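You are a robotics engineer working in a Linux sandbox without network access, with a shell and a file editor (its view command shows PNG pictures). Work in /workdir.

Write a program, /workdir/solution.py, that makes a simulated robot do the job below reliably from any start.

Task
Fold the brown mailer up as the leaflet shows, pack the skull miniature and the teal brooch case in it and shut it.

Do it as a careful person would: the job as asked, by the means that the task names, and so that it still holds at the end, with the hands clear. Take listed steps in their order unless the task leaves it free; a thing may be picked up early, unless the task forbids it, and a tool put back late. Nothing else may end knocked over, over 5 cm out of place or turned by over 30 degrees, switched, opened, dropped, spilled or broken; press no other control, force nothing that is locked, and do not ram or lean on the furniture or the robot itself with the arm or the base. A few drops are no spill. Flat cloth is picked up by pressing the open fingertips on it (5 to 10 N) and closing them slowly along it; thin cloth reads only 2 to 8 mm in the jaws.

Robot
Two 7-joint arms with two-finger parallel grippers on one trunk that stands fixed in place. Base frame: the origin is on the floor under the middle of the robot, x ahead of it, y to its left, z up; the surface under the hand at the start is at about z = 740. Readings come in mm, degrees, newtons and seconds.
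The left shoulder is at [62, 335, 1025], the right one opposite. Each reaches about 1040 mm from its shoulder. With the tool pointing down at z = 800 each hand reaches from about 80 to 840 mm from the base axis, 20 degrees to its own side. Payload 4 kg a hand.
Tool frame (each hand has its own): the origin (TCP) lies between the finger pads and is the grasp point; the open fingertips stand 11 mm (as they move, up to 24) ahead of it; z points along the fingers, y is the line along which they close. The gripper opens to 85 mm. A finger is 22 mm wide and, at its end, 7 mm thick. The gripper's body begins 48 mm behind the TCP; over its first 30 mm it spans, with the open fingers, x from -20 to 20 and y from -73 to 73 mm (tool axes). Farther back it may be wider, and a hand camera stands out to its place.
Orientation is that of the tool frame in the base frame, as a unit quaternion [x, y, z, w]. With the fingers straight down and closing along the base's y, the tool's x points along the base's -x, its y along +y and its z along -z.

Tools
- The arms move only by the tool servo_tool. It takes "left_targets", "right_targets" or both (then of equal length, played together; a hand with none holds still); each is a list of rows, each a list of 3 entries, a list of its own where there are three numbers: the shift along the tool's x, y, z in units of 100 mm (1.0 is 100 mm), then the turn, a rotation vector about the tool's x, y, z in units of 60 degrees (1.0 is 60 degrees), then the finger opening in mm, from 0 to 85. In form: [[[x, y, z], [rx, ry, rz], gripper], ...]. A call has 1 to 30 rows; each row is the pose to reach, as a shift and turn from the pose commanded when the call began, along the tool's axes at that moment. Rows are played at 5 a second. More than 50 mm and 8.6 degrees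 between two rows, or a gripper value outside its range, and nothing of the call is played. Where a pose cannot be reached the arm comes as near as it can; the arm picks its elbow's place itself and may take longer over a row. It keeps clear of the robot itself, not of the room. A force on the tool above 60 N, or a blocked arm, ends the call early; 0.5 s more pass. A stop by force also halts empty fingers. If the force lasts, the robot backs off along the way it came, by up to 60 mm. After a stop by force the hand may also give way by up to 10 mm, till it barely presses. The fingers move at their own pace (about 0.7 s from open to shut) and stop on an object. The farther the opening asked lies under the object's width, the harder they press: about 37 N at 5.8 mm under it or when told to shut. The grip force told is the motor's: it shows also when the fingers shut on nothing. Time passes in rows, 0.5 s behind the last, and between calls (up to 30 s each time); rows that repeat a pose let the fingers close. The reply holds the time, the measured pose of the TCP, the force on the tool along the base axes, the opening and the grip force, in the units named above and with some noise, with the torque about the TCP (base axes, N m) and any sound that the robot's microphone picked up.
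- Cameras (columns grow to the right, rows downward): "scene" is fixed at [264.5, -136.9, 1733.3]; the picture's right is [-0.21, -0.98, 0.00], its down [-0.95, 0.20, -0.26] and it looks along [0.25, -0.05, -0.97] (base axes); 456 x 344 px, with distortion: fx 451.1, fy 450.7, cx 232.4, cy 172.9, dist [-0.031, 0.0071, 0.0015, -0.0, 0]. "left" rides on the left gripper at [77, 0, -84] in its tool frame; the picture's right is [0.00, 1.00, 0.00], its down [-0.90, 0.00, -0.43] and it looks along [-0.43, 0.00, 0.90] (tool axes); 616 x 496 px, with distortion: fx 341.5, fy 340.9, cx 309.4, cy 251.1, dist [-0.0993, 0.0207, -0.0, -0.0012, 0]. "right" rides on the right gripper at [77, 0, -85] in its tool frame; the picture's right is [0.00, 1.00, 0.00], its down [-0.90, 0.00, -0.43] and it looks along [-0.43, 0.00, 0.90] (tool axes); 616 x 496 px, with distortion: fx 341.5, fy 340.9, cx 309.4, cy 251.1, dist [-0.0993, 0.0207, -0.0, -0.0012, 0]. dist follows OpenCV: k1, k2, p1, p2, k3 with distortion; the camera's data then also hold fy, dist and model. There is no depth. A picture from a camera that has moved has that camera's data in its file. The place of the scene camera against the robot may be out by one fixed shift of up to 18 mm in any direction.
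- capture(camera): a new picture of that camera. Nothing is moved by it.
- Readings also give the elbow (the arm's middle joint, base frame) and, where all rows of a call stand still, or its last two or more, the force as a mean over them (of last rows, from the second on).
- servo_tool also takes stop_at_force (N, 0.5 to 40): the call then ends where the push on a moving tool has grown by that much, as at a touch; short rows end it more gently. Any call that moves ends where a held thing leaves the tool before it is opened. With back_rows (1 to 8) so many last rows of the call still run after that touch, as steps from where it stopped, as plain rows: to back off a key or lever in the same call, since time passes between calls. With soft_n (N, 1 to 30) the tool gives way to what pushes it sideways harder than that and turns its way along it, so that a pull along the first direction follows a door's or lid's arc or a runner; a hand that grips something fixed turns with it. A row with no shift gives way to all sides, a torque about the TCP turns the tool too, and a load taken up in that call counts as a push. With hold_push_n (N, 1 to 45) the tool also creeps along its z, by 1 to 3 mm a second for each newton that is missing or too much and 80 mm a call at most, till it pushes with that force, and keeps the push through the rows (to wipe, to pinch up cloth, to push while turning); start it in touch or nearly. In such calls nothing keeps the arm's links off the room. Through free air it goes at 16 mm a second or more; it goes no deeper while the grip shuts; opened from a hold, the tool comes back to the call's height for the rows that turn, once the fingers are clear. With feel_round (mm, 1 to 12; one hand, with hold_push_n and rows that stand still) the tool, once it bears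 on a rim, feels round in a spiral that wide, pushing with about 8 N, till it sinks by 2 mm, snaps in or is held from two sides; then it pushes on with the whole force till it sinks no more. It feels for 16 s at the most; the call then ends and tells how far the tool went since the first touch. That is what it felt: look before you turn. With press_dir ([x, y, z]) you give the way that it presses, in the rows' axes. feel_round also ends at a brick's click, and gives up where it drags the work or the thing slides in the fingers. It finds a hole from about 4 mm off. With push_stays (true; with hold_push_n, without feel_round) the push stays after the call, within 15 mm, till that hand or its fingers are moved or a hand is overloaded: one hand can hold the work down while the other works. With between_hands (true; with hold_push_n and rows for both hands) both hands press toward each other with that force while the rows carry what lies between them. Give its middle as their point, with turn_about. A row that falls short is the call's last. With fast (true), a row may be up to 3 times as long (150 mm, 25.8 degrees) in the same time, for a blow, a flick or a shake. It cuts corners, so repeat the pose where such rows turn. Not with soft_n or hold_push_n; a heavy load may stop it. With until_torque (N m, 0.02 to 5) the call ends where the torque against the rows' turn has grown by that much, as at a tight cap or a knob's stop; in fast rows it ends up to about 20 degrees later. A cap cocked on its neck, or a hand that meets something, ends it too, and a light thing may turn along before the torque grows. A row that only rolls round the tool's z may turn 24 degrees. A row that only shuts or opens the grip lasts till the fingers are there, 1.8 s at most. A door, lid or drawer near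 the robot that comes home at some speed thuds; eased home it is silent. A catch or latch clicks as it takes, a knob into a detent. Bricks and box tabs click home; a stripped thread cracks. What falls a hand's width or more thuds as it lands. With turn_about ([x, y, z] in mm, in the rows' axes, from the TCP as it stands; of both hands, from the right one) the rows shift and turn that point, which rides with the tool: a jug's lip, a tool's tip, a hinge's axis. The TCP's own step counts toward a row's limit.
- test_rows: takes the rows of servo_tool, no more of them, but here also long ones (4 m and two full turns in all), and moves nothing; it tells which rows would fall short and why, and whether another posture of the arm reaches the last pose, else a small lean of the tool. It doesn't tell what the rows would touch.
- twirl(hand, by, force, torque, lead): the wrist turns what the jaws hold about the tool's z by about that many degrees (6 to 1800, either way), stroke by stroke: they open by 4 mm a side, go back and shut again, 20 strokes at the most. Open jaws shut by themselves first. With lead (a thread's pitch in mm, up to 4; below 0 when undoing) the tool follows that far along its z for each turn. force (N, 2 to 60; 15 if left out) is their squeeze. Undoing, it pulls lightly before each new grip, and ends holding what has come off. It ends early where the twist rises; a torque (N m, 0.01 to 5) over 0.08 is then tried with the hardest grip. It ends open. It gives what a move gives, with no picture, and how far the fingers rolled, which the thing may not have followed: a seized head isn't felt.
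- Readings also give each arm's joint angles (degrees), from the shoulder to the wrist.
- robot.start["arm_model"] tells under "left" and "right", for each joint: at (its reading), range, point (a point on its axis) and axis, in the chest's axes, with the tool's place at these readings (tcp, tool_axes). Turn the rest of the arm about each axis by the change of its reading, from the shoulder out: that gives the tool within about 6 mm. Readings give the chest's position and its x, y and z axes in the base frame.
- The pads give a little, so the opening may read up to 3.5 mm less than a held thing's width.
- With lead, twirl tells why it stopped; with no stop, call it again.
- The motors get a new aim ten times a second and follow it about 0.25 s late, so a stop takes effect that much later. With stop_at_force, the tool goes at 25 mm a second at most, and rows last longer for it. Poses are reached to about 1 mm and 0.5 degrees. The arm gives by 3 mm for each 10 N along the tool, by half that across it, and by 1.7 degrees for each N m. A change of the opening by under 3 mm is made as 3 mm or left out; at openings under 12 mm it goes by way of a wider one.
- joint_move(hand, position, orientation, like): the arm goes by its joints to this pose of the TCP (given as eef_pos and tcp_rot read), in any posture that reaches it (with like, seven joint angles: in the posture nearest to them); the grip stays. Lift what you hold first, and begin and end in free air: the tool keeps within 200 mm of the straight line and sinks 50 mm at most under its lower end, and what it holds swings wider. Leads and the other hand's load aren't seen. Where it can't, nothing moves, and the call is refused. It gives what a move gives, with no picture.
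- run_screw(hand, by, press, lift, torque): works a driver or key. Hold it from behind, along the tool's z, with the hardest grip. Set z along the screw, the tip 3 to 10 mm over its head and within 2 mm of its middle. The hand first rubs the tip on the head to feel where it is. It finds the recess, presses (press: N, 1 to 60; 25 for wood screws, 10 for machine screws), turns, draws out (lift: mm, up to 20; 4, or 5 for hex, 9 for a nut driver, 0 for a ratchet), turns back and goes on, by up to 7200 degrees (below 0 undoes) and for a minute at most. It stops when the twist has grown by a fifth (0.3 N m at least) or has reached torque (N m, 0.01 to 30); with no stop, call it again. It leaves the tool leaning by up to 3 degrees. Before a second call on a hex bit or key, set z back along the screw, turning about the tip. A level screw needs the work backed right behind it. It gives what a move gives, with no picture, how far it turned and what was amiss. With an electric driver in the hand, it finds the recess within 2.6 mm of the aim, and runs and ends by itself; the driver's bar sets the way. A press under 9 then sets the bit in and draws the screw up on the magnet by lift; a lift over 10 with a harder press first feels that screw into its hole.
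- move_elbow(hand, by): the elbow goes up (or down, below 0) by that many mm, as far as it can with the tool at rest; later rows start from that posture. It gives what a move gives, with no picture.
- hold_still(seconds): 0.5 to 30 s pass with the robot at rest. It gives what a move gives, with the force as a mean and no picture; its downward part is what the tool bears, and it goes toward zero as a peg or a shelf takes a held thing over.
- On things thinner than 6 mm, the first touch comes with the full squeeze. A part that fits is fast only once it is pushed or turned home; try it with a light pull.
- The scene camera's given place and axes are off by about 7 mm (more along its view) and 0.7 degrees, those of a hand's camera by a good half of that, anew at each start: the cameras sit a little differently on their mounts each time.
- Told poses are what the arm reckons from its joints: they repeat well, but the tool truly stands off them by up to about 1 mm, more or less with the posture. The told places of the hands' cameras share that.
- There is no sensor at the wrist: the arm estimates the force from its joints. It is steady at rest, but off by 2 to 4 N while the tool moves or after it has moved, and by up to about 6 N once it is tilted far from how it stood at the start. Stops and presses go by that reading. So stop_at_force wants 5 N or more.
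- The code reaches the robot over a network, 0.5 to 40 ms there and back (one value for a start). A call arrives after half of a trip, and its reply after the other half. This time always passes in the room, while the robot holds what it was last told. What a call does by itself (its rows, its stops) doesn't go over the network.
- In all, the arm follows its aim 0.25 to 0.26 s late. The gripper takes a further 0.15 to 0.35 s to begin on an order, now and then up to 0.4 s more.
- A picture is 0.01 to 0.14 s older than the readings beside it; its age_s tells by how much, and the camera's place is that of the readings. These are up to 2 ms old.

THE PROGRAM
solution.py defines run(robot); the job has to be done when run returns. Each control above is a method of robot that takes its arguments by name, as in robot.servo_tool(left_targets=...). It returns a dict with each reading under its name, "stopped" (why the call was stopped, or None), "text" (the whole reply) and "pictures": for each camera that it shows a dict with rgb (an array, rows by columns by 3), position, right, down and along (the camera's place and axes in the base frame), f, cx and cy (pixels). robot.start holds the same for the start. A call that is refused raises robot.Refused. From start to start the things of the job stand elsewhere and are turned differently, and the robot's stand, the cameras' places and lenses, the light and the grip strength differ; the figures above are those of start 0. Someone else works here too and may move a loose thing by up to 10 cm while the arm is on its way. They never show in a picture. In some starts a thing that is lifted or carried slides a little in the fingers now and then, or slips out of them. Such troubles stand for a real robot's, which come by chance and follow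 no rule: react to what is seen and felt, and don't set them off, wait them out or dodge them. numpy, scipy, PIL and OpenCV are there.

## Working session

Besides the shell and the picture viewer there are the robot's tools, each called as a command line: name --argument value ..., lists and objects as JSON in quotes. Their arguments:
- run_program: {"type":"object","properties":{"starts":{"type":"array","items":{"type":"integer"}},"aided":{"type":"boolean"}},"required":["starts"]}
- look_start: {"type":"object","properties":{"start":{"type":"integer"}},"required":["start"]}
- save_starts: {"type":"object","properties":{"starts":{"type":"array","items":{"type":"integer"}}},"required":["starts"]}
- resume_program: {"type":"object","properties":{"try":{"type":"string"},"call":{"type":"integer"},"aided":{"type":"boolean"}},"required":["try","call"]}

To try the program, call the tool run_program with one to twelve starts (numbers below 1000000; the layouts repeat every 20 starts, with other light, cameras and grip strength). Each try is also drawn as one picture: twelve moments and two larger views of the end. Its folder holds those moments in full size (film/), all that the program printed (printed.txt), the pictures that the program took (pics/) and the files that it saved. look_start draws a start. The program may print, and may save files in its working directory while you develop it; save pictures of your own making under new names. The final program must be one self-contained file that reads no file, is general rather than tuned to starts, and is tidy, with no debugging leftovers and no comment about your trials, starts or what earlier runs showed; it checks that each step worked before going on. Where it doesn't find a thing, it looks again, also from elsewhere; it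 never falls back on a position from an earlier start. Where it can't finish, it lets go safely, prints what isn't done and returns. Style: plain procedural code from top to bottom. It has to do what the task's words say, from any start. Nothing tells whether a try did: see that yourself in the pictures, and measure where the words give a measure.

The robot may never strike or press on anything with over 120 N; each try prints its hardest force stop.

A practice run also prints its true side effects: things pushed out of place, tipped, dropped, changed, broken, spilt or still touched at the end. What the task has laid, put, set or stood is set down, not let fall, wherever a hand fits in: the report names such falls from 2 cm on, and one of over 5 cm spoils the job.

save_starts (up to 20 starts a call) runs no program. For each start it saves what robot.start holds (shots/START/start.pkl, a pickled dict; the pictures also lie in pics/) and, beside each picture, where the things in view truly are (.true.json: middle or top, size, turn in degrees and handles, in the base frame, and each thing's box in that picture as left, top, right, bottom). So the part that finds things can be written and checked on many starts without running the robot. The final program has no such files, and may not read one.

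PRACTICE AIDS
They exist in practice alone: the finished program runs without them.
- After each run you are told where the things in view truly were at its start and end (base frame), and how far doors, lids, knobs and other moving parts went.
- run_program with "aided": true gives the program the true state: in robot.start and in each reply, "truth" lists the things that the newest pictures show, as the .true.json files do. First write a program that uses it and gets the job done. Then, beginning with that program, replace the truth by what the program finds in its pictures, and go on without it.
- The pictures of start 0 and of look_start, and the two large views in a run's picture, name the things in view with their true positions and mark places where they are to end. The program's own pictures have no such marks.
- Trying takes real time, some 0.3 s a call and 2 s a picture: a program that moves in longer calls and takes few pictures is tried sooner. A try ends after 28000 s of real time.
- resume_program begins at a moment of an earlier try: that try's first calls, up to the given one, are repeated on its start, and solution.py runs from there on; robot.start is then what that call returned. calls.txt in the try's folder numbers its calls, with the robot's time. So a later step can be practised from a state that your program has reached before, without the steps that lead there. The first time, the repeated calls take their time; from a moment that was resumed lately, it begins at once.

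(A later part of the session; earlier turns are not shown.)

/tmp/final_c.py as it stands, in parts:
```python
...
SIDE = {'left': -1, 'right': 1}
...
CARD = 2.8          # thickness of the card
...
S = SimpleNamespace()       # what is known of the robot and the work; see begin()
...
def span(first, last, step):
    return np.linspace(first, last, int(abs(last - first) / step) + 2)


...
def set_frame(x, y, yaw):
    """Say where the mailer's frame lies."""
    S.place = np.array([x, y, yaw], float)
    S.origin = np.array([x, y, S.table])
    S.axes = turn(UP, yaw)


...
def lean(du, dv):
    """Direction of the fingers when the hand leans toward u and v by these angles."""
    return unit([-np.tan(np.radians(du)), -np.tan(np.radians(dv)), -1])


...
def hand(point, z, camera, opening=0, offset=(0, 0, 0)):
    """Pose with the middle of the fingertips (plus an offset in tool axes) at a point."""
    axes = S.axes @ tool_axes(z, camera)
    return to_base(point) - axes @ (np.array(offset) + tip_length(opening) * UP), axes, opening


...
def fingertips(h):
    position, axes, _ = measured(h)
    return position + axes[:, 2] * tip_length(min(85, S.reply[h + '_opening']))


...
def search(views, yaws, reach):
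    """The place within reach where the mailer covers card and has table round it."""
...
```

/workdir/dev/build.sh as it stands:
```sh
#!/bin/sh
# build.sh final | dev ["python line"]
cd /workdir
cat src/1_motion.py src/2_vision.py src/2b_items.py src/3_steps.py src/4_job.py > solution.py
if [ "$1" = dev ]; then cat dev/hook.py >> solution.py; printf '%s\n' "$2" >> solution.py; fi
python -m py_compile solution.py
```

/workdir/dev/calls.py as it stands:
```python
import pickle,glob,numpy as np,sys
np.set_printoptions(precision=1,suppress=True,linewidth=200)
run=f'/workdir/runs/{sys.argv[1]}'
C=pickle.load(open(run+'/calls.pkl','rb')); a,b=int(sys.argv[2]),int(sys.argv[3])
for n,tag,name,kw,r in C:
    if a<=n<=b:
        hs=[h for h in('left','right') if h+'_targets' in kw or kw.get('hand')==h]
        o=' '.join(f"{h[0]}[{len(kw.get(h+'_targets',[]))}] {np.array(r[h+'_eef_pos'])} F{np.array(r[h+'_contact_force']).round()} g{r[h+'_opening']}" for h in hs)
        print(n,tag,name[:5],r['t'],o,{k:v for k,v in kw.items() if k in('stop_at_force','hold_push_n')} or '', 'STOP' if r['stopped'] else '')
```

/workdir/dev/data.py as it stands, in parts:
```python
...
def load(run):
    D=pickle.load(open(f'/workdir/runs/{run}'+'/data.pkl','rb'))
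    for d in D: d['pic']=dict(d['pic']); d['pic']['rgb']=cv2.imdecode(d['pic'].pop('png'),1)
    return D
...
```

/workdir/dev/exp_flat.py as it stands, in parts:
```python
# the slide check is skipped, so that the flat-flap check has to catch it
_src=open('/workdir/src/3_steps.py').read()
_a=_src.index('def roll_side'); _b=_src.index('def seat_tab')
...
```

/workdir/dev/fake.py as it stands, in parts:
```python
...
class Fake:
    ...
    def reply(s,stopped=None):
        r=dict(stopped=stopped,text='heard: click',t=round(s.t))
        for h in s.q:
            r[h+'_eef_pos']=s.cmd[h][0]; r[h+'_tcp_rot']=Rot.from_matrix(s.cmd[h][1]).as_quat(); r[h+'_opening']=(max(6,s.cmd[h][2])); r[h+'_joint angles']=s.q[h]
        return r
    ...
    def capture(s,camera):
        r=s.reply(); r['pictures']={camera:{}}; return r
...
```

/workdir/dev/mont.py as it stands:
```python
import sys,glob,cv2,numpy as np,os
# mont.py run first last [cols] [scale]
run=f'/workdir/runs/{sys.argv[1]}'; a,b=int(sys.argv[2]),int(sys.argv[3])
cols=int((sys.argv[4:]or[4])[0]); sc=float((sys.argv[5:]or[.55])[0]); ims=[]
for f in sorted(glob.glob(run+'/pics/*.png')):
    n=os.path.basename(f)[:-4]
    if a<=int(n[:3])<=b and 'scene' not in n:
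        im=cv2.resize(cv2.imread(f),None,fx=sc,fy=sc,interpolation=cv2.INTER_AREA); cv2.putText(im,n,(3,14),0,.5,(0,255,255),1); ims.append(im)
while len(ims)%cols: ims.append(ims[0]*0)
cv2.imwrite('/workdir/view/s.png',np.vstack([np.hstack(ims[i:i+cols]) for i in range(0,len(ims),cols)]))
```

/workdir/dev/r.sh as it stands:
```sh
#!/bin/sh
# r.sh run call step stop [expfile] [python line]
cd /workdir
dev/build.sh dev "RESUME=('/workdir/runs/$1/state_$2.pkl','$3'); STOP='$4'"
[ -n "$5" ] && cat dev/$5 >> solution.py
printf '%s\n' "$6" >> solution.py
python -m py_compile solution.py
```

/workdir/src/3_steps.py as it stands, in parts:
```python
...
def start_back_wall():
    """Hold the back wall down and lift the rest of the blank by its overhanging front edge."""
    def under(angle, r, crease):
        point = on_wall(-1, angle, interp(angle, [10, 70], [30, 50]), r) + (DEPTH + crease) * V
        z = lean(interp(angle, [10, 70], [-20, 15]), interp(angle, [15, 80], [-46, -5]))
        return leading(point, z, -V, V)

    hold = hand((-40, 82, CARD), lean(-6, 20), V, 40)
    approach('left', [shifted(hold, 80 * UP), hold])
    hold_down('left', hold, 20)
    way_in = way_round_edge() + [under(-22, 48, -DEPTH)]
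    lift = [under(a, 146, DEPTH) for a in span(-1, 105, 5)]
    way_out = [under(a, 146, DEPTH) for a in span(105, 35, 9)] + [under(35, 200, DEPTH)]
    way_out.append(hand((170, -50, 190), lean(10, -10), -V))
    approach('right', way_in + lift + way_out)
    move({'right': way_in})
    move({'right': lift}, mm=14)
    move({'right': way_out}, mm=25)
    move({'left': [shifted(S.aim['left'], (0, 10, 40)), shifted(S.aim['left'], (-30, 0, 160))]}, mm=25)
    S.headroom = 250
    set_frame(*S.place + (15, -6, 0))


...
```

```bash
cd /workdir; cat > dev/exp_back.py <<'E'

_move=move; _sbw=start_back_wall; _hf=hold_flap; ON=[False]
def state(tag):
    A={}
    for cam in ('scene','left'):
        t=S.robot.robot.capture(camera=cam)['truth']; t=t['things'] if isinstance(t,dict) else t
        A.update({x['name'].replace('brown mailer ',''):x for x in t})
    log(tag,S.robot.n,[(SH(k),A[k]['centre'],A[k].get('now',(A[k].get('yaw'),A[k].get('tilt')))) for k in ('brown mailer','front wall','back wall') if k in A],
        *[(h[0],(S.axes.T@(fingertips(h)-S.origin)).round(1).tolist(),S.reply[h+'_contact_force']) for h in SIDE])
def move(ways,*a,**k):
    if ON[0] and k.get('mm')==14:
        way=ways['right']
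        for i in range(0,len(way),3): _move({'right':way[i:i+3]},*a,**k); state('lift')
        return False
    r=_move(ways,*a,**k)
    if ON[0]: state('m')
    return r
def start_back_wall():
    ON[0]=True
    try: return _sbw()
    finally: ON[0]=False
E
dev/r.sh 065_start60 175 'fold the back wall' 'fold the front wall' exp_back.py "RESUME=('/tmp/s30916.pkl','fold the back wall'); STEPS=[(w,s,a,1) for w,s,a,t in STEPS]"
```

```text
(no output)
```

resume_program --try "071_start30916" --call 69 --aided true

```text
start 30916: the program ran to its end; ended at 189 s after 73 calls; force stops 0; side effects: art mailer right inner is still touched; picture: runs/072_start30916/film.png
truly, at the start (base frame, mm): brown mailer middle [546.0, -17.0, 741.0], turned -106.0 degrees; skull miniature middle [556.0, -278.0, 748.0], turned -129.0 degrees; brown mailer inside top [549.0, -18.0, 743.0], turned -106.0 degrees; teal brooch case middle [574.0, -388.0, 748.0], turned 111.0 degrees; leaflet middle [780.0, -429.0, 873.0], turned -90.0 degrees; brown mailer front wall middle [468.0, 5.0, 741.0], turned to 0.0 degrees (shut 90.0, open 0.0); brown mailer left front ear middle [497.0, 103.0, 741.0], turned to -0.0 degrees (shut 90.0, open 0.0); brown mailer left outer wall middle [576.0, 91.0, 741.0], turned to -0.0 degrees (shut 90.0, open 0.0); brown mailer right front ear middle [442.0, -94.0, 741.0], turned to -0.0 degrees (shut 90.0, open 0.0); brown mailer left wall top middle [585.0, 122.0, 741.0], turned to -0.0 degrees (shut 90.0, open 0.0); brown mailer left inner wall middle [594.0, 152.0, 741.0], turned to -0.0 degrees (shut 90.0, open 0.0); brown mailer right outer wall middle [515.0, -126.0, 741.0], turned to -0.0 degrees (shut 90.0, open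 0.0); brown mailer back wall middle [623.0, -39.0, 741.0], turned to -0.0 degrees (shut 90.0, open 0.0); brown mailer left back ear middle [650.0, 60.0, 741.0], turned to 0.0 degrees (shut 90.0, open 0.0); brown mailer right wall top middle [506.0, -157.0, 741.0], turned to -0.0 degrees (shut 90.0, open 0.0); brown mailer right inner wall middle [497.0, -187.0, 741.0], turned to -0.0 degrees (shut 90.0, open 0.0)
truly, at the end (base frame, mm): brown mailer middle [464.0, -47.0, 742.0], turned -83.0 degrees; skull miniature middle [489.0, -465.0, 748.0], turned -90.0 degrees; brown mailer inside top [468.0, -47.0, 743.0], turned -83.0 degrees; teal brooch case middle [574.0, -388.0, 748.0], turned 111.0 degrees; brown mailer right inner wall middle [484.0, -222.0, 741.0], turned to 0.6 degrees (shut 90.0, open 0.0); brown mailer right wall top middle [481.0, -191.0, 741.0], turned to -0.5 degrees (shut 90.0, open 0.0); brown mailer right outer wall middle [477.0, -159.0, 742.0], turned to -0.0 degrees (shut 90.0, open 0.0); brown mailer right back ear middle [539.0, -137.0, 770.0], turned to -38.2 degrees (shut 90.0, open 0.0); brown mailer right front ear middle [397.0, -158.0, 742.0], turned to 1.1 degrees (shut 90.0, open 0.0); brown mailer right lid wing middle [521.0, -134.0, 850.0], turned to 0.0 degrees (shut 90.0, open 0.0); brown mailer left lid wing middle [500.0, 51.0, 850.0], turned to 1.4 degrees (shut 90.0, open 0.0); brown mailer tuck flap middle [507.0, -42.0, 924.0], turned to -0.0 degrees (shut 90.0, open 0.0); brown mailer back wall middle [514.0, -41.0, 771.0], turned to 92.0 degrees (shut 90.0, open 0.0); brown mailer front wall middle [384.0, -56.0, 742.0], turned to 1.2 degrees (shut 90.0, open 0.0); brown mailer lid middle [511.0, -42.0, 849.0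], turned to 0.7 degrees (shut 90.0, open 0.0); brown mailer left back ear middle [517.0, 57.0, 770.0], turned to -38.2 degrees (shut 90.0, open 0.0)
truly, parts that move: brown mailer front wall turns from 90 (shut) to 0 (open) degrees: 0 at the start, 0 to 11.5 on the way, 1.2 at the end; brown mailer left front ear turns from 90 (shut) to 0 (open) degrees: -0 at the start, -0 to -0 on the way, 0 at the end; brown mailer left outer wall turns from 90 (shut) to 0 (open) degrees: -0 at the start, -0 to 1.2 on the way, 0 at the end; brown mailer right front ear turns from 90 (shut) to 0 (open) degrees: -0 at the start, -0 to 1.1 on the way, 1.1 at the end; brown mailer left wall top turns from 90 (shut) to 0 (open) degrees: -0 at the start, -0 to -0 on the way, 0 at the end; brown mailer left inner wall turns from 90 (shut) to 0 (open) degrees: -0 at the start, -0 to -0 on the way, 0 at the end; brown mailer right outer wall turns from 90 (shut) to 0 (open) degrees: -0 at the start, -0.1 to 0.1 on the way, -0 at the end; brown mailer back wall turns from 90 (shut) to 0 (open) degrees: -0 at the start, -0 to 163.4 on the way, 92 at the end
```

```bash
cd /workdir; cut -c1-300 runs/072_start30916/log.txt; python dev/calls.py 072_start30916 0 22
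```

```text
== fold the back wall call 0 t 104.9 clock 112
m 1 [('BM', [463.0, -34.0, 742.0], (-90.0, 0)), ('FW', [383.0, -34.0, 742.0], 0.0), ('BW', [544.0, -34.0, 741.0], -0.0)] ('l', [-40.0, 81.5, 82.5], [-0.6, 0.1, 0.4]) ('r', [291.4, -13.7, 225.9], [-0.1, 1.1, -0.5])
m 2 [('BM', [464.0, -34.0, 742.0], (-90.0, 0)), ('FW', [383.0, -34.0, 742.0], 0.0), ('BW', [544.0, -34.0, 741.0], -0.0)] ('l', [-40.2, 81.1, 9.3], [-0.5, -0.9, 2.9]) ('r', [291.3, -13.6, 225.7], [-0.4, 0.8, -1.3])
m 3 [('BM', [464.0, -34.0, 742.0], (-90.0, 0)), ('FW', [383.0, -34.0, 742.0], 0.0), ('BW', [544.0, -34.0, 741.0], -0.0)] ('l', [-40.2, 81.0, 9.1], [-0.6, -0.4, 2.8]) ('r', [291.3, -13.7, 225.8], [-0.6, 1.3, -0.6])
m 4 [('BM', [464.0, -34.0, 742.0], (-90.0, 0)), ('FW', [383.0, -34.0, 742.0], 0.0), ('BW', [544.0, -34.0, 741.0], -0.0)] ('l', [-40.9, 81.3, 7.9], [-6.4, 4.1, 21.0]) ('r', [291.2, -14.1, 226.0], [-0.8, 1.1, -0.7])
m 5 [('BM', [464.0, -35.0, 742.0], (-90.0, 0)), ('FW', [384.0, -35.0, 742.0], 0.0), ('BW', [545.0, -35.0, 741.0], -0.0)] ('l', [-42.7, 81.8, 6.9], [-5.5, 5.3, 19.4]) ('r', [33.0, -138.2, 46.6], [0.2, 1.0, -1.1])
m 6 [('BM', [466.0, -39.0, 742.0], (-90.0, 0)), ('FW', [386.0, -39.0, 742.0], 0.0), ('BW', [547.0, -38.0, 741.0], 0.1)] ('l', [-42.9, 82.9, 4.9], [-3.0, 6.0, 17.6]) ('r', [32.0, -102.7, -25.6], [-0.2, 0.9, -2.4])
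lift 7 [('BM', [468.0, -39.0, 751.0], (-89.0, 10)), ('FW', [389.0, -40.0, 767.0], 3.2), ('BW', [548.0, -38.0, 742.0], 10.2)] ('l', [-42.8, 83.4, 4.8], [-3.4, 6.4, 19.6]) ('r', [32.7, -101.3, 14.6], [-1.2, 1.0, -3.1])
lift 8 [('BM', [472.0, -42.0, 761.0], (-88.0, 22)), ('FW', [399.0, -44.0, 794.0], 5.1), ('BW', [549.0, -39.0, 742.0], 21.6)] ('l', [-42.2, 84.0, 4.7], [-2.5, 5.8, 18.8]) ('r', [36.1, -92.3, 50.0], [-2.3, 1.6, -2.4])
lift 9 [('BM', [479.0, -43.0, 771.0], (-87.0, 35)), ('FW', [415.0, -46.0, 819.0], 5.0), ('BW', [551.0, -40.0, 742.0], 34.3)] ('l', [-41.7, 84.6, 4.7], [-2.0, 5.5, 18.8]) ('r', [39.6, -74.8, 82.4], [-2.6, 2.2, -3.0])
lift 10 [('BM', [488.0, -43.0, 781.0], (-87.0, 49)), ('FW', [437.0, -46.0, 843.0], 4.7), ('BW', [551.0, -40.0, 742.0], 48.4)] ('l', [-41.5, 84.7, 4.6], [-1.8, 5.3, 18.7]) ('r', [43.5, -49.7, 111.1], [-2.7, 0.9, -0.9])
lift 11 [('BM', [498.0, -43.0, 788.0], (-87.0, 63)), ('FW', [463.0, -44.0, 860.0], 4.2), ('BW', [551.0, -40.0, 742.0], 62.4)] ('l', [-41.5, 84.7, 4.5], [-1.9, 5.5, 18.7]) ('r', [47.8, -19.4, 132.2], [-4.2, -0.1, -0.7])
lift 12 [('BM', [510.0, -42.0, 792.0], (-87.0, 77)), ('FW', [494.0, -43.0, 870.0], 3.9), ('BW', [551.0, -40.0, 742.0], 76.7)] ('l', [-41.4, 84.7, 4.4], [-1.6, 5.2, 18.7]) ('r', [49.6, 16.2, 144.6], [-2.2, -0.8, -0.3])
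lift 13 [('BM', [523.0, -42.0, 793.0], (-87.0, 91)), ('FW', [526.0, -41.0, 873.0], 3.7), ('BW', [551.0, -40.0, 741.0], 91.0)] ('l', [-41.4, 84.7, 4.4], [-1.5, 5.2, 18.4]) ('r', [49.9, 53.1, 145.4], [-2.7, 0.7, 0.8])
lift 14 [('BM', [529.0, -43.0, 793.0], (-85.0, 96)), ('FW', [543.0, -42.0, 871.0], 11.5), ('BW', [553.0, -41.0, 741.0], 95.7)] ('l', [-40.9, 86.3, 4.3], [2.5, 1.2, 19.7]) ('r', [50.5, 74.3, 142.7], [-8.7, -1.8, 4.4])
m 15 [('BM', [487.0, -46.0, 777.0], (-86.0, 43)), ('FW', [429.0, -50.0, 833.0], 1.4), ('BW', [553.0, -41.0, 742.0], 42.9)] ('l', [-41.0, 86.1, 4.2], [-1.0, 3.5, 20.3]) ('r', [169.9, -49.5, 190.0], [-2.2, 1.5, 0.5])
m 17 [('BM', [486.0, -46.0, 777.0], (-85.0, 43)), ('FW', [428.0, -51.0, 832.0], 1.4), ('BW', [553.0, -41.0, 742.0], 42.6)] ('l', [-71.3, 81.2, 167.6], [-0.2, -0.7, -0.5]) ('r', [170.0, -49.3, 189.3], [-1.1, 0.7, 1.0])
m 17 [('BM', [486.0, -46.0, 777.0], (-85.0, 43)), ('FW', [428.0, -51.0, 832.0], 1.4), ('BW', [553.0, -41.0, 742.0], 42.6)] ('l', [-71.3, 81.2, 167.6], [-0.2, -0.7, -0.5]) ('r', [170.0, -49.3, 189.3], [-1.1, 0.7, 1.0])
    31 [471.5 -45.4 -85.6] [0.5 1.6 0.4] [55, 55] BW=42/40
    39 [466.  -45.5 -82.9] [2.  1.5 0.1] [45, 42] BW=102/92
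end t 189.3 clock 292
1 fold the back wall servo 107.1 l[7] [552.8   9.9 843.6] F[-1.  0.  0.] g40.5  
2 fold the back wall servo 108.2 l[3] [552.4  10.1 770.4] F[-0. -1.  3.] g40.5  
3 fold the back wall servo 109.5 l[8] [552.3  10.1 770.2] F[-1. -0.  3.] g40.5 {'stop_at_force': 6} STOP
4 fold the back wall servo 111.0 l[5] [552.5  10.5 768.9] F[-6.  4. 21.] g42.0 {'hold_push_n': 20} 
5 fold the back wall servo 114.5 r[10] [316.5 -60.7 808.6] F[ 0.  1. -1.] g0.0  
6 fold the back wall servo 117.0 r[6] [344.  -58.5 730.7] F[-0.  1. -2.] g0.0  
7 fold the back wall servo 118.3 r[4] [345.4 -59.2 771. ] F[-1.  1. -3.] g0.0  
8 fold the back wall servo 119.6 r[3] [355.6 -64.6 808. ] F[-2.  2. -2.] g0.0  
9 fold the back wall servo 120.8 r[3] [376.1 -70.5 843. ] F[-3.  2. -3.] g0.0  
10 fold the back wall servo 121.9 r[3] [404.5 -77.7 873.3] F[-3.  1. -1.] g0.0  
11 fold the back wall servo 123.0 r[3] [438.6 -85.5 895.2] F[-4. -0. -1.] g0.0  
12 fold the back wall servo 124.3 r[3] [477.8 -88.2 907.9] F[-2. -1. -0.] g0.0  
13 fold the back wall servo 125.4 r[3] [514.7 -88.5 908.7] F[-3.  1.  1.] g0.0  
14 fold the back wall servo 126.4 r[2] [536.1 -89.  906. ] F[-9. -2.  4.] g0.0  
15 fold the back wall servo 132.1 r[24] [ 409.9 -206.5  953.5] F[-2.  2.  0.] g0.0  
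16 fold the back wall servo 132.9 l[7] [561.9  14.1 805.9] F[-0. -0.  2.] g39.1  STOP
17 fold the back wall servo 134.7 l[6] [552.4  41.  929. ] F[-0. -1. -0.] g39.1  
18 fold the back wall servo 137.0 r[4] [ 503.1 -269.8  999.9] F[-1.  1. -0.] g0.0  
19 fold the back wall joint 140.0 r[0] [ 717.9 -309.2 1060.9] F[-2.  1. -3.] g0.0  
20 fold the back wall joint 143.0 r[0] [ 683.1 -177.5 1071.7] F[-2.  0. -2.] g0.0  
21 fold the back wall joint 145.9 r[0] [ 449.6 -249.   999.6] F[-1. -0.  1.] g0.0  
22 fold the back wall servo 147.4 r[5] [ 500.3 -219.6  865.2] F[-1. -0.  3.] g0.0  
```

View /workdir/runs/072_start30916/film.png

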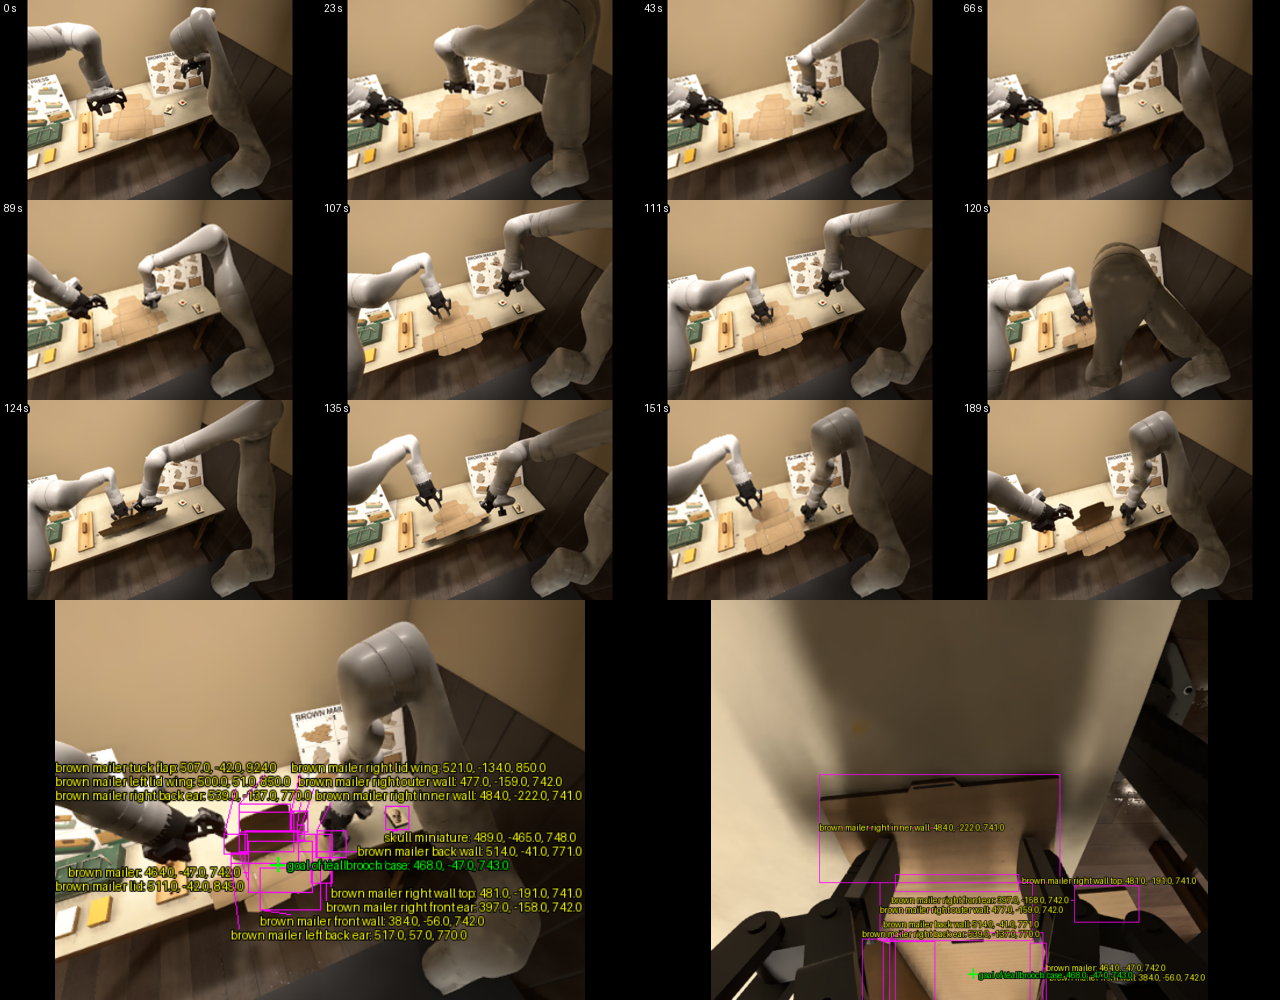

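```bash
cd /workdir; python - <<'E'
import glob,re,pickle,numpy as np
np.set_printoptions(precision=1,suppress=True,linewidth=220)
for f in sorted(glob.glob('runs/0[4-7]*/log.txt')):
    L=open(f).read().split('\n')
    if not any('== fold the back wall' in l for l in L): continue
    P=[]
    for l in L:
        if 'draw the mailer' in l: break
        m=re.match(r'\s+(\d+ )?\[([^\]]*)\] (\[[^\]]*\])?',l)
        if m and len(m[2].split())==3 and 'skull' not in l and 'teal' not in l: P.append((np.array(m[2].split(),float),l))
    k=[i for i,(p,l) in enumerate(P) if 'BW=' in l]
    if not k or k[0]==0 or len(k)<3: continue
    a=P[k[0]-1][0]
    try:
        C=pickle.load(open(f.replace('log.txt','calls.pkl'),'rb'))
        i=[i for i,c in enumerate(C) if c[1]=='fold the back wall' and 'hold_push_n' in c[3]][0]
        F=[(np.array(C[j][4]['left_contact_force']).round().tolist()) for j in (i,i+2)]; q=C[i][4]['left_joint angles']
    except Exception: F=q=''
    print(f.split('/')[1],a,*[P[j][0]-a for j in k[:3]],re.search('BW=\S+',P[k[0]][1])[0],F)
E
```

```text
050_start12 [461.7  72.8 -90.2] [13.7 -4.7  1.2] [ 22.6 -11.8   4.7] [13.9 -4.   0.8] BW=8/39 [[-2.0, 7.0, 16.0], [-2.0, 8.0, 19.0]]
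050_start2 [464.2  80.  -90.1] [ 20.  -10.1   3.8] [ 22.7 -11.9   3.7] [ 22.4 -12.    3.6] BW=24/38 [[-6.0, 4.0, 20.0], [-6.0, 4.0, 20.0]]
050_start5 [462.3  65.7 -90. ] [10. -4.  2.] [ 25.5 -14.3   4.8] [10.3 -4.8  2.3] BW=6/39 [[-2.0, 5.0, 16.0], [-3.0, 5.0, 19.0]]
051_start0 [462.8  20.5 -90.2] [  6.2 -10.9   3.4] [  7.  -11.5   3.4] [ 10.1 -14.3   4.6] BW=40/40 [[-5.0, 4.0, 19.0], [-3.0, 5.0, 20.0]]
051_start12 [462.1  72.6 -90.2] [  5.9 -10.3   3. ] [  5.3 -10.8   3.1] [  7.4 -12.5   4.2] BW=40/40 [[-4.0, 8.0, 17.0], [-2.0, 8.0, 20.0]]
051_start5 [464.1  66.3 -90.1] [ 5.2 -8.4  2.5] [10.1 -8.9  1.3] [ 13.5 -10.8   3. ] BW=40/41 [[-4.0, 4.0, 16.0], [-4.0, 4.0, 19.0]]
051_start7 [463.2  80.  -89.6] [  6.6 -10.3   3.2] [  6.2 -10.8   3.3] [  8.8 -12.2   4.6] BW=40/41 [[-4.0, 7.0, 16.0], [-4.0, 7.0, 20.0]]
058_start41 [463.7  20.2 -89.8] [ 5.1 -8.9  2.3] [-1.8 -9.   5.9] [-15.1 -18.3   4.7] BW=40/41 [[-2.0, 6.0, 15.0], [-3.0, 7.0, 20.0]]
058_start43 [463.   19.1 -89.6] [ 14.  -19.3   9.2] [ 17.2 -19.8   8. ] [ 18.3 -20.7   8.9] BW=40/39 [[-4.0, 3.0, 20.0], [-4.0, 4.0, 20.0]]
058_start44 [465.1  66.8 -90.3] [  6.4 -10.4   3.1] [  6.6 -10.6   3. ] [  8.4 -12.2   4.2] BW=42/41 [[-2.0, 6.0, 17.0], [-2.0, 7.0, 19.0]]
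058_start46 [463.5 -33.2 -90.2] [  5.6 -10.    2.8] [  5.6 -10.5   2.9] [  6.7 -11.8   4. ] BW=42/41 [[-7.0, 7.0, 20.0], [-5.0, 7.0, 18.0]]
058_start50 [459.4  68.1 -90.6] [  6.4 -10.2   2.9] [ -1.1 -10.4   6.8] [ -8.5 -11.3   7.1] BW=40/41 [[-9.0, 6.0, 19.0], [-6.0, 7.0, 18.0]]
058_start52 [463.8  66.8 -89.9] [  7.2 -11.    3.7] [ 10.5 -11.3   2.9] [ 12.6 -14.1   3.9] BW=40/40 [[-4.0, 4.0, 18.0], [-2.0, 5.0, 20.0]]
058_start54 [462.2 -35.  -90.2] [  6.4 -11.1   2.9] [  6.1 -11.4   2.9] [  7.9 -11.7   3.9] BW=42/41 [[-7.0, 5.0, 20.0], [-7.0, 6.0, 20.0]]
060_start41 [463.5  19.5 -89.6] [ 5.2 -8.7  2.4] [-0.2 -8.8  5.5] [ -5.3 -22.6   6.8] BW=40/41 [[-4.0, 7.0, 14.0], [-6.0, 7.0, 20.0]]
060_start44 [464.9  70.2 -90.1] [ 6.3 -9.7  3.3] [-0.2 -9.7  5. ] [ -4.1 -12.9   6.3] BW=42/41 [[-2.0, 6.0, 15.0], [-4.0, 7.0, 20.0]]
060_start48 [463.1  66.6 -90.4] [  6.8 -10.6   3.3] [  2.8 -10.7   4.3] [  1.9 -10.8   5.2] BW=42/41 [[-5.0, 5.0, 19.0], [-3.0, 7.0, 20.0]]
060_start49 [463.4  80.8 -89.8] [ 5.7 -9.6  3.2] [  5.6 -10.2   3.3] [  7.9 -12.5   4.9] BW=42/40 [[-1.0, 5.0, 15.0], [-2.0, 7.0, 20.0]]
060_start53 [462.   66.7 -89.7] [  6.7 -10.1   3. ] [  2.8 -10.1   4.8] [  1.  -12.5   5.3] BW=40/40 [[-4.0, 5.0, 16.0], [-5.0, 8.0, 20.0]]
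060_start54 [458.9 -33.6 -90.2] [  7.9 -12.5   4.2] [  7.6 -12.9   4.2] [  9.8 -13.5   5.3] BW=40/40 [[-6.0, 6.0, 20.0], [-6.0, 7.0, 20.0]]
060_start56 [458.9 -33.4 -89.5] [ 12.4 -16.8   7.5] [ 12.  -17.    7.4] [ 15.5 -19.4   8.6] BW=40/39 [[-6.0, 5.0, 20.0], [-7.0, 6.0, 20.0]]
060_start57 [463.   67.1 -90.2] [  5.9 -10.7   3.3] [  5.7 -10.6   3.4] [  7.8 -11.6   4.7] BW=42/41 [[-2.0, 6.0, 17.0], [-2.0, 8.0, 19.0]]
065_start60 [462.5  14.9 -90. ] [  6.6 -11.1   3.7] [  7.4 -11.3   6.7] [  6.7 -14.6   6.1] BW=42/40 [[-5.0, 6.0, 19.0], [-5.0, 6.0, 20.0]]
065_start62 [462.2  79.8 -89.6] [  7.2 -11.3   3.6] [  6.1 -10.8   6.3] [  4.7 -13.2   5.6] BW=42/40 [[-5.0, 4.0, 19.0], [-4.0, 5.0, 20.0]]
065_start65 [457.8  67.9 -90.1] [ 5.2 -5.5  3. ] [ 7.9 -6.   2.3] [10.7 -9.   3.3] BW=40/40 [[-6.0, 6.0, 17.0], [-5.0, 6.0, 20.0]]
065_start67 [455.3  80.9 -90.3] [  8.7 -12.4   4.5] [  3.3 -12.1   7.2] [  3.9 -13.6   7.1] BW=40/40 [[-6.0, 2.0, 21.0], [-6.0, 2.0, 19.0]]
065_start71 [462.6  66.6 -90.1] [ 5.8 -9.5  3.1] [ 9.1 -9.7  2.3] [ 12.6 -11.3   3.5] BW=42/40 [[-4.0, 7.0, 17.0], [-2.0, 9.0, 20.0]]
065_start75 [463.1  66.6 -89.6] [  6.9 -10.2   3.2] [ -1.1 -10.    6.7] [  0.7 -12.7   7.2] BW=42/40 [[-2.0, 6.0, 14.0], [-4.0, 7.0, 21.0]]
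065_start78 [462.1  72.  -90.3] [  6.6 -10.6   3.6] [  6.3 -10.8   3.6] [ 10.  -13.3   4.7] BW=40/40 [[-8.0, 5.0, 19.0], [-5.0, 5.0, 19.0]]
065_start79 [462.6  70.9 -89.9] [  5.8 -10.    3.2] [ 5.7 -9.9  3.2] [  8.1 -12.    4. ] BW=42/41 [[-4.0, 6.0, 16.0], [-4.0, 7.0, 19.0]]<stdin>:19: SyntaxWarning: invalid escape sequence '\S'
```

```bash
cd /workdir; python - <<'E'
p='src/3_steps.py'; s=open(p).read()
s=s.replace("hold = hand((-40, 82, CARD), lean(-6, 20), V, 40)","hold = hand((-35, 82, CARD), lean(0, 20), V, 60)")
open(p,'w').write(s)
E
dev/r.sh 065_start60 175 'fold the back wall' 'draw the mailer from the edge' exp_back.py "RESUME=('/tmp/s30916.pkl','fold the back wall'); STEPS=[(w,s,a,1) for w,s,a,t in STEPS]"
```

```text
(no output)
```

resume_program --try "071_start30916" --call 69 --aided true

```text
start 30916: the program ran to its end; ended at 242 s after 97 calls; force stops 0; side effects: none; picture: runs/073_start30916/film.png
truly, at the start (base frame, mm): brown mailer middle [546.0, -17.0, 741.0], turned -106.0 degrees; skull miniature middle [556.0, -278.0, 748.0], turned -129.0 degrees; brown mailer inside top [549.0, -18.0, 743.0], turned -106.0 degrees; teal brooch case middle [574.0, -388.0, 748.0], turned 111.0 degrees; leaflet middle [780.0, -429.0, 873.0], turned -90.0 degrees; brown mailer front wall middle [468.0, 5.0, 741.0], turned to 0.0 degrees (shut 90.0, open 0.0); brown mailer left front ear middle [497.0, 103.0, 741.0], turned to -0.0 degrees (shut 90.0, open 0.0); brown mailer left outer wall middle [576.0, 91.0, 741.0], turned to -0.0 degrees (shut 90.0, open 0.0); brown mailer right front ear middle [442.0, -94.0, 741.0], turned to -0.0 degrees (shut 90.0, open 0.0); brown mailer left wall top middle [585.0,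 122.0, 741.0], turned to -0.0 degrees (shut 90.0, open 0.0); brown mailer left inner wall middle [594.0, 152.0, 741.0], turned to -0.0 degrees (shut 90.0, open 0.0); brown mailer right outer wall middle [515.0, -126.0, 741.0], turned to -0.0 degrees (shut 90.0, open 0.0); brown mailer back wall middle [623.0, -39.0, 741.0], turned to -0.0 degrees (shut 90.0, open 0.0); brown mailer left back ear middle [650.0, 60.0, 741.0], turned to 0.0 degrees (shut 90.0, open 0.0); brown mailer right wall top middle [506.0, -157.0, 741.0], turned to -0.0 degrees (shut 90.0, open 0.0); brown mailer right inner wall middle [497.0, -187.0, 741.0], turned to -0.0 degrees (shut 90.0, open 0.0)
truly, at the end (base frame, mm): brown mailer middle [463.0, -40.0, 742.0], turned -84.0 degrees; skull miniature middle [489.0, -465.0, 748.0], turned -90.0 degrees; brown mailer inside top [467.0, -39.0, 743.0], turned -84.0 degrees; teal brooch case middle [574.0, -388.0, 748.0], turned 111.0 degrees; brown mailer right lid wing middle [525.0, -127.0, 850.0], turned to 0.0 degrees (shut 90.0, open 0.0); brown mailer left lid wing middle [505.0, 58.0, 850.0], turned to 1.4 degrees (shut 90.0, open 0.0); brown mailer tuck flap middle [516.0, -34.0, 925.0], turned to -0.0 degrees (shut 90.0, open 0.0); brown mailer lid middle [515.0, -34.0, 849.0], turned to 0.5 degrees (shut 90.0, open 0.0); brown mailer right back ear middle [538.0, -130.0, 769.0], turned to -38.6 degrees (shut 90.0, open 0.0); brown mailer left back ear middle [519.0, 64.0, 769.0], turned to -38.6 degrees (shut 90.0, open 0.0); brown mailer right front ear middle [411.0, -145.0, 769.0], turned to -29.0 degrees (shut 90.0, open 0.0); brown mailer left front ear middle [389.0, 52.0, 769.0], turned to -35.1 degrees (shut 90.0, open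 0.0); brown mailer right wall top middle [478.0, -184.0, 742.0], turned to -0.3 degrees (shut 90.0, open 0.0); brown mailer left wall top middle [448.0, 105.0, 742.0], turned to 0.1 degrees (shut 90.0, open 0.0); brown mailer right outer wall middle [474.0, -152.0, 742.0], turned to 0.3 degrees (shut 90.0, open 0.0); brown mailer right inner wall middle [481.0, -215.0, 742.0], turned to 0.3 degrees (shut 90.0, open 0.0)
truly, parts that move: brown mailer front wall turns from 90 (shut) to 0 (open) degrees: 0 at the start, 0 to 157.8 on the way, 89.2 at the end; brown mailer left front ear turns from 90 (shut) to 0 (open) degrees: -0 at the start, -67.7 to -0 on the way, -35.1 at the end; brown mailer left outer wall turns from 90 (shut) to 0 (open) degrees: -0 at the start, -0 to 0.9 on the way, -0 at the end; brown mailer right front ear turns from 90 (shut) to 0 (open) degrees: -0 at the start, -56.4 to 1.1 on the way, -29 at the end; brown mailer left wall top turns from 90 (shut) to 0 (open) degrees: -0 at the start, -0 to 0.1 on the way, 0.1 at the end; brown mailer left inner wall turns from 90 (shut) to 0 (open) degrees: -0 at the start, -0 to -0 on the way, 0 at the end; brown mailer right outer wall turns from 90 (shut) to 0 (open) degrees: -0 at the start, -0.1 to 0.3 on the way, 0.3 at the end; brown mailer back wall turns from 90 (shut) to 0 (open) degrees: -0 at the start, -0 to 163.6 on the way, 89.2 at the end
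```

```bash
cd /workdir; cut -c1-260 runs/073_start30916/log.txt
```

```text
== fold the back wall call 0 t 104.9 clock 1
m 1 [('BM', [463.0, -34.0, 742.0], (-90.0, 0)), ('FW', [383.0, -34.0, 742.0], 0.0), ('BW', [544.0, -34.0, 741.0], -0.0)] ('l', [-34.7, 81.6, 83.4], [-0.4, 1.1, 1.6]) ('r', [291.5, -13.4, 225.8], [0.9, 0.3, -0.4])
m 2 [('BM', [463.0, -34.0, 742.0], (-90.0, 0)), ('FW', [383.0, -34.0, 742.0], 0.0), ('BW', [544.0, -34.0, 741.0], -0.0)] ('l', [-35.5, 81.0, 8.9], [0.7, -0.2, 2.4]) ('r', [291.4, -13.4, 225.7], [0.9, 0.1, -0.4])
m 3 [('BM', [463.0, -34.0, 741.0], (-90.0, 0)), ('FW', [383.0, -34.0, 742.0], 0.0), ('BW', [544.0, -34.0, 741.0], -0.0)] ('l', [-35.5, 81.1, 6.8], [-0.1, 0.1, 3.6]) ('r', [291.4, -13.4, 225.7], [0.9, 0.1, -0.5])
m 4 [('BM', [464.0, -34.0, 742.0], (-90.0, 0)), ('FW', [383.0, -35.0, 742.0], 0.0), ('BW', [544.0, -34.0, 741.0], -0.0)] ('l', [-34.4, 81.2, 6.2], [-4.2, 3.3, 20.2]) ('r', [291.3, -13.8, 225.9], [0.8, 0.2, -0.4])
m 5 [('BM', [464.0, -34.0, 742.0], (-90.0, 0)), ('FW', [384.0, -35.0, 742.0], 0.0), ('BW', [544.0, -34.0, 741.0], -0.0)] ('l', [-34.3, 81.2, 6.2], [-4.0, 3.3, 19.9]) ('r', [33.3, -139.2, 46.8], [-1.7, 1.1, -1.2])
m 6 [('BM', [464.0, -34.0, 742.0], (-90.0, 0)), ('FW', [384.0, -35.0, 742.0], 0.0), ('BW', [544.0, -34.0, 741.0], -0.0)] ('l', [-34.3, 81.4, 6.1], [-4.0, 3.1, 20.2]) ('r', [31.7, -102.9, -24.2], [-0.8, 2.6, -2.1])
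lift 7 [('BM', [465.0, -35.0, 752.0], (-90.0, 11)), ('FW', [387.0, -35.0, 769.0], 3.5), ('BW', [545.0, -34.0, 742.0], 11.1)] ('l', [-34.2, 81.6, 6.2], [-3.4, 2.1, 19.8]) ('r', [32.8, -101.2, 14.8], [-0.1, 2.2, -2.4])
lift 8 [('BM', [469.0, -35.0, 762.0], (-89.0, 23)), ('FW', [396.0, -36.0, 797.0], 5.1), ('BW', [545.0, -34.0, 742.0], 23.0)] ('l', [-34.1, 82.1, 6.3], [-3.9, 2.3, 19.4]) ('r', [35.6, -92.3, 50.5], [-2.8, 3.1, -4.1])
lift 9 [('BM', [475.0, -35.0, 773.0], (-89.0, 37)), ('FW', [413.0, -36.0, 823.0], 5.0), ('BW', [545.0, -34.0, 742.0], 36.6)] ('l', [-34.1, 82.2, 6.4], [-3.8, 2.0, 19.6]) ('r', [39.9, -74.6, 83.8], [-2.8, 1.7, -2.5])
lift 10 [('BM', [484.0, -35.0, 782.0], (-89.0, 51)), ('FW', [435.0, -36.0, 846.0], 4.6), ('BW', [545.0, -34.0, 742.0], 50.7)] ('l', [-34.1, 82.2, 6.4], [-3.4, 1.7, 19.4]) ('r', [43.8, -50.1, 110.9], [-1.4, -0.9, -1.4])
lift 11 [('BM', [494.0, -35.0, 789.0], (-89.0, 65)), ('FW', [463.0, -35.0, 862.0], 4.2), ('BW', [545.0, -34.0, 742.0], 64.8)] ('l', [-34.1, 82.2, 6.3], [-3.5, 1.9, 19.5]) ('r', [48.2, -19.3, 132.1], [-3.1, 0.5, -0.6])
lift 12 [('BM', [506.0, -35.0, 792.0], (-89.0, 79)), ('FW', [493.0, -35.0, 871.0], 3.9), ('BW', [545.0, -34.0, 742.0], 79.0)] ('l', [-34.1, 82.2, 6.2], [-3.2, 1.6, 19.3]) ('r', [49.7, 15.4, 143.9], [-2.8, -0.4, 0.0])
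lift 13 [('BM', [520.0, -35.0, 793.0], (-89.0, 94)), ('FW', [527.0, -35.0, 873.0], 3.8), ('BW', [545.0, -34.0, 741.0], 93.8)] ('l', [-34.1, 82.3, 6.2], [-3.3, 1.8, 19.3]) ('r', [49.5, 53.0, 145.6], [-1.7, 0.7, 2.0])
lift 14 [('BM', [526.0, -36.0, 793.0], (-87.0, 96)), ('FW', [541.0, -35.0, 871.0], 12.4), ('BW', [549.0, -35.0, 741.0], 96.4)] ('l', [-33.9, 85.4, 6.3], [5.3, -2.6, 16.4]) ('r', [50.2, 72.4, 144.1], [-11.9, -2.5, 5.9])
m 15 [('BM', [483.0, -38.0, 778.0], (-87.0, 45)), ('FW', [427.0, -41.0, 836.0], 1.4), ('BW', [549.0, -35.0, 742.0], 44.6)] ('l', [-33.6, 84.8, 6.3], [-1.8, 0.7, 21.2]) ('r', [169.9, -50.2, 190.0], [-2.0, 0.6, -0.4])
m 17 [('BM', [483.0, -38.0, 778.0], (-87.0, 45)), ('FW', [427.0, -41.0, 835.0], 1.4), ('BW', [549.0, -35.0, 742.0], 44.0)] ('l', [-64.8, 81.0, 166.0], [1.1, -0.6, 0.7]) ('r', [170.1, -49.5, 189.4], [-2.2, 0.2, 0.0])
m 17 [('BM', [483.0, -38.0, 778.0], (-87.0, 45)), ('FW', [427.0, -41.0, 835.0], 1.4), ('BW', [549.0, -35.0, 742.0], 44.0)] ('l', [-64.8, 81.0, 166.0], [1.1, -0.6, 0.7]) ('r', [170.1, -49.5, 189.4], [-2.2, 0.2, 0.0])
    31 [467.3 -37.3 -87.1] [ 0.3  1.7 -0.1] [55, 55] BW=42/42
    39 [464.6 -37.4 -84.2] [3.6 1.6 0.8] [41, 40] BW=104/92
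== fold the front wall call 39 t 189.7 clock 181
    63 [464.  -39.4 -84.3] [ 1.   0.6 -0.3] [150, 150] FW=86/89 BW=90/89
end t 242.4 clock 284
```

```bash
cd /workdir; python - <<'E'
p='src/3_steps.py'; s=open(p).read()
s=s.replace("for a in span(-1, 105, 5)]","for a in span(-1, 97, 5)]").replace("for a in span(105, 35, 9)]","for a in span(97, 35, 9)]")
s=s.replace("    set_frame(*S.place + (15, -6, 0))\n","")
open(p,'w').write(s)
E
python dev/mont.py 071_start22101 246 323 5 .5
```

```text
(no output)
```

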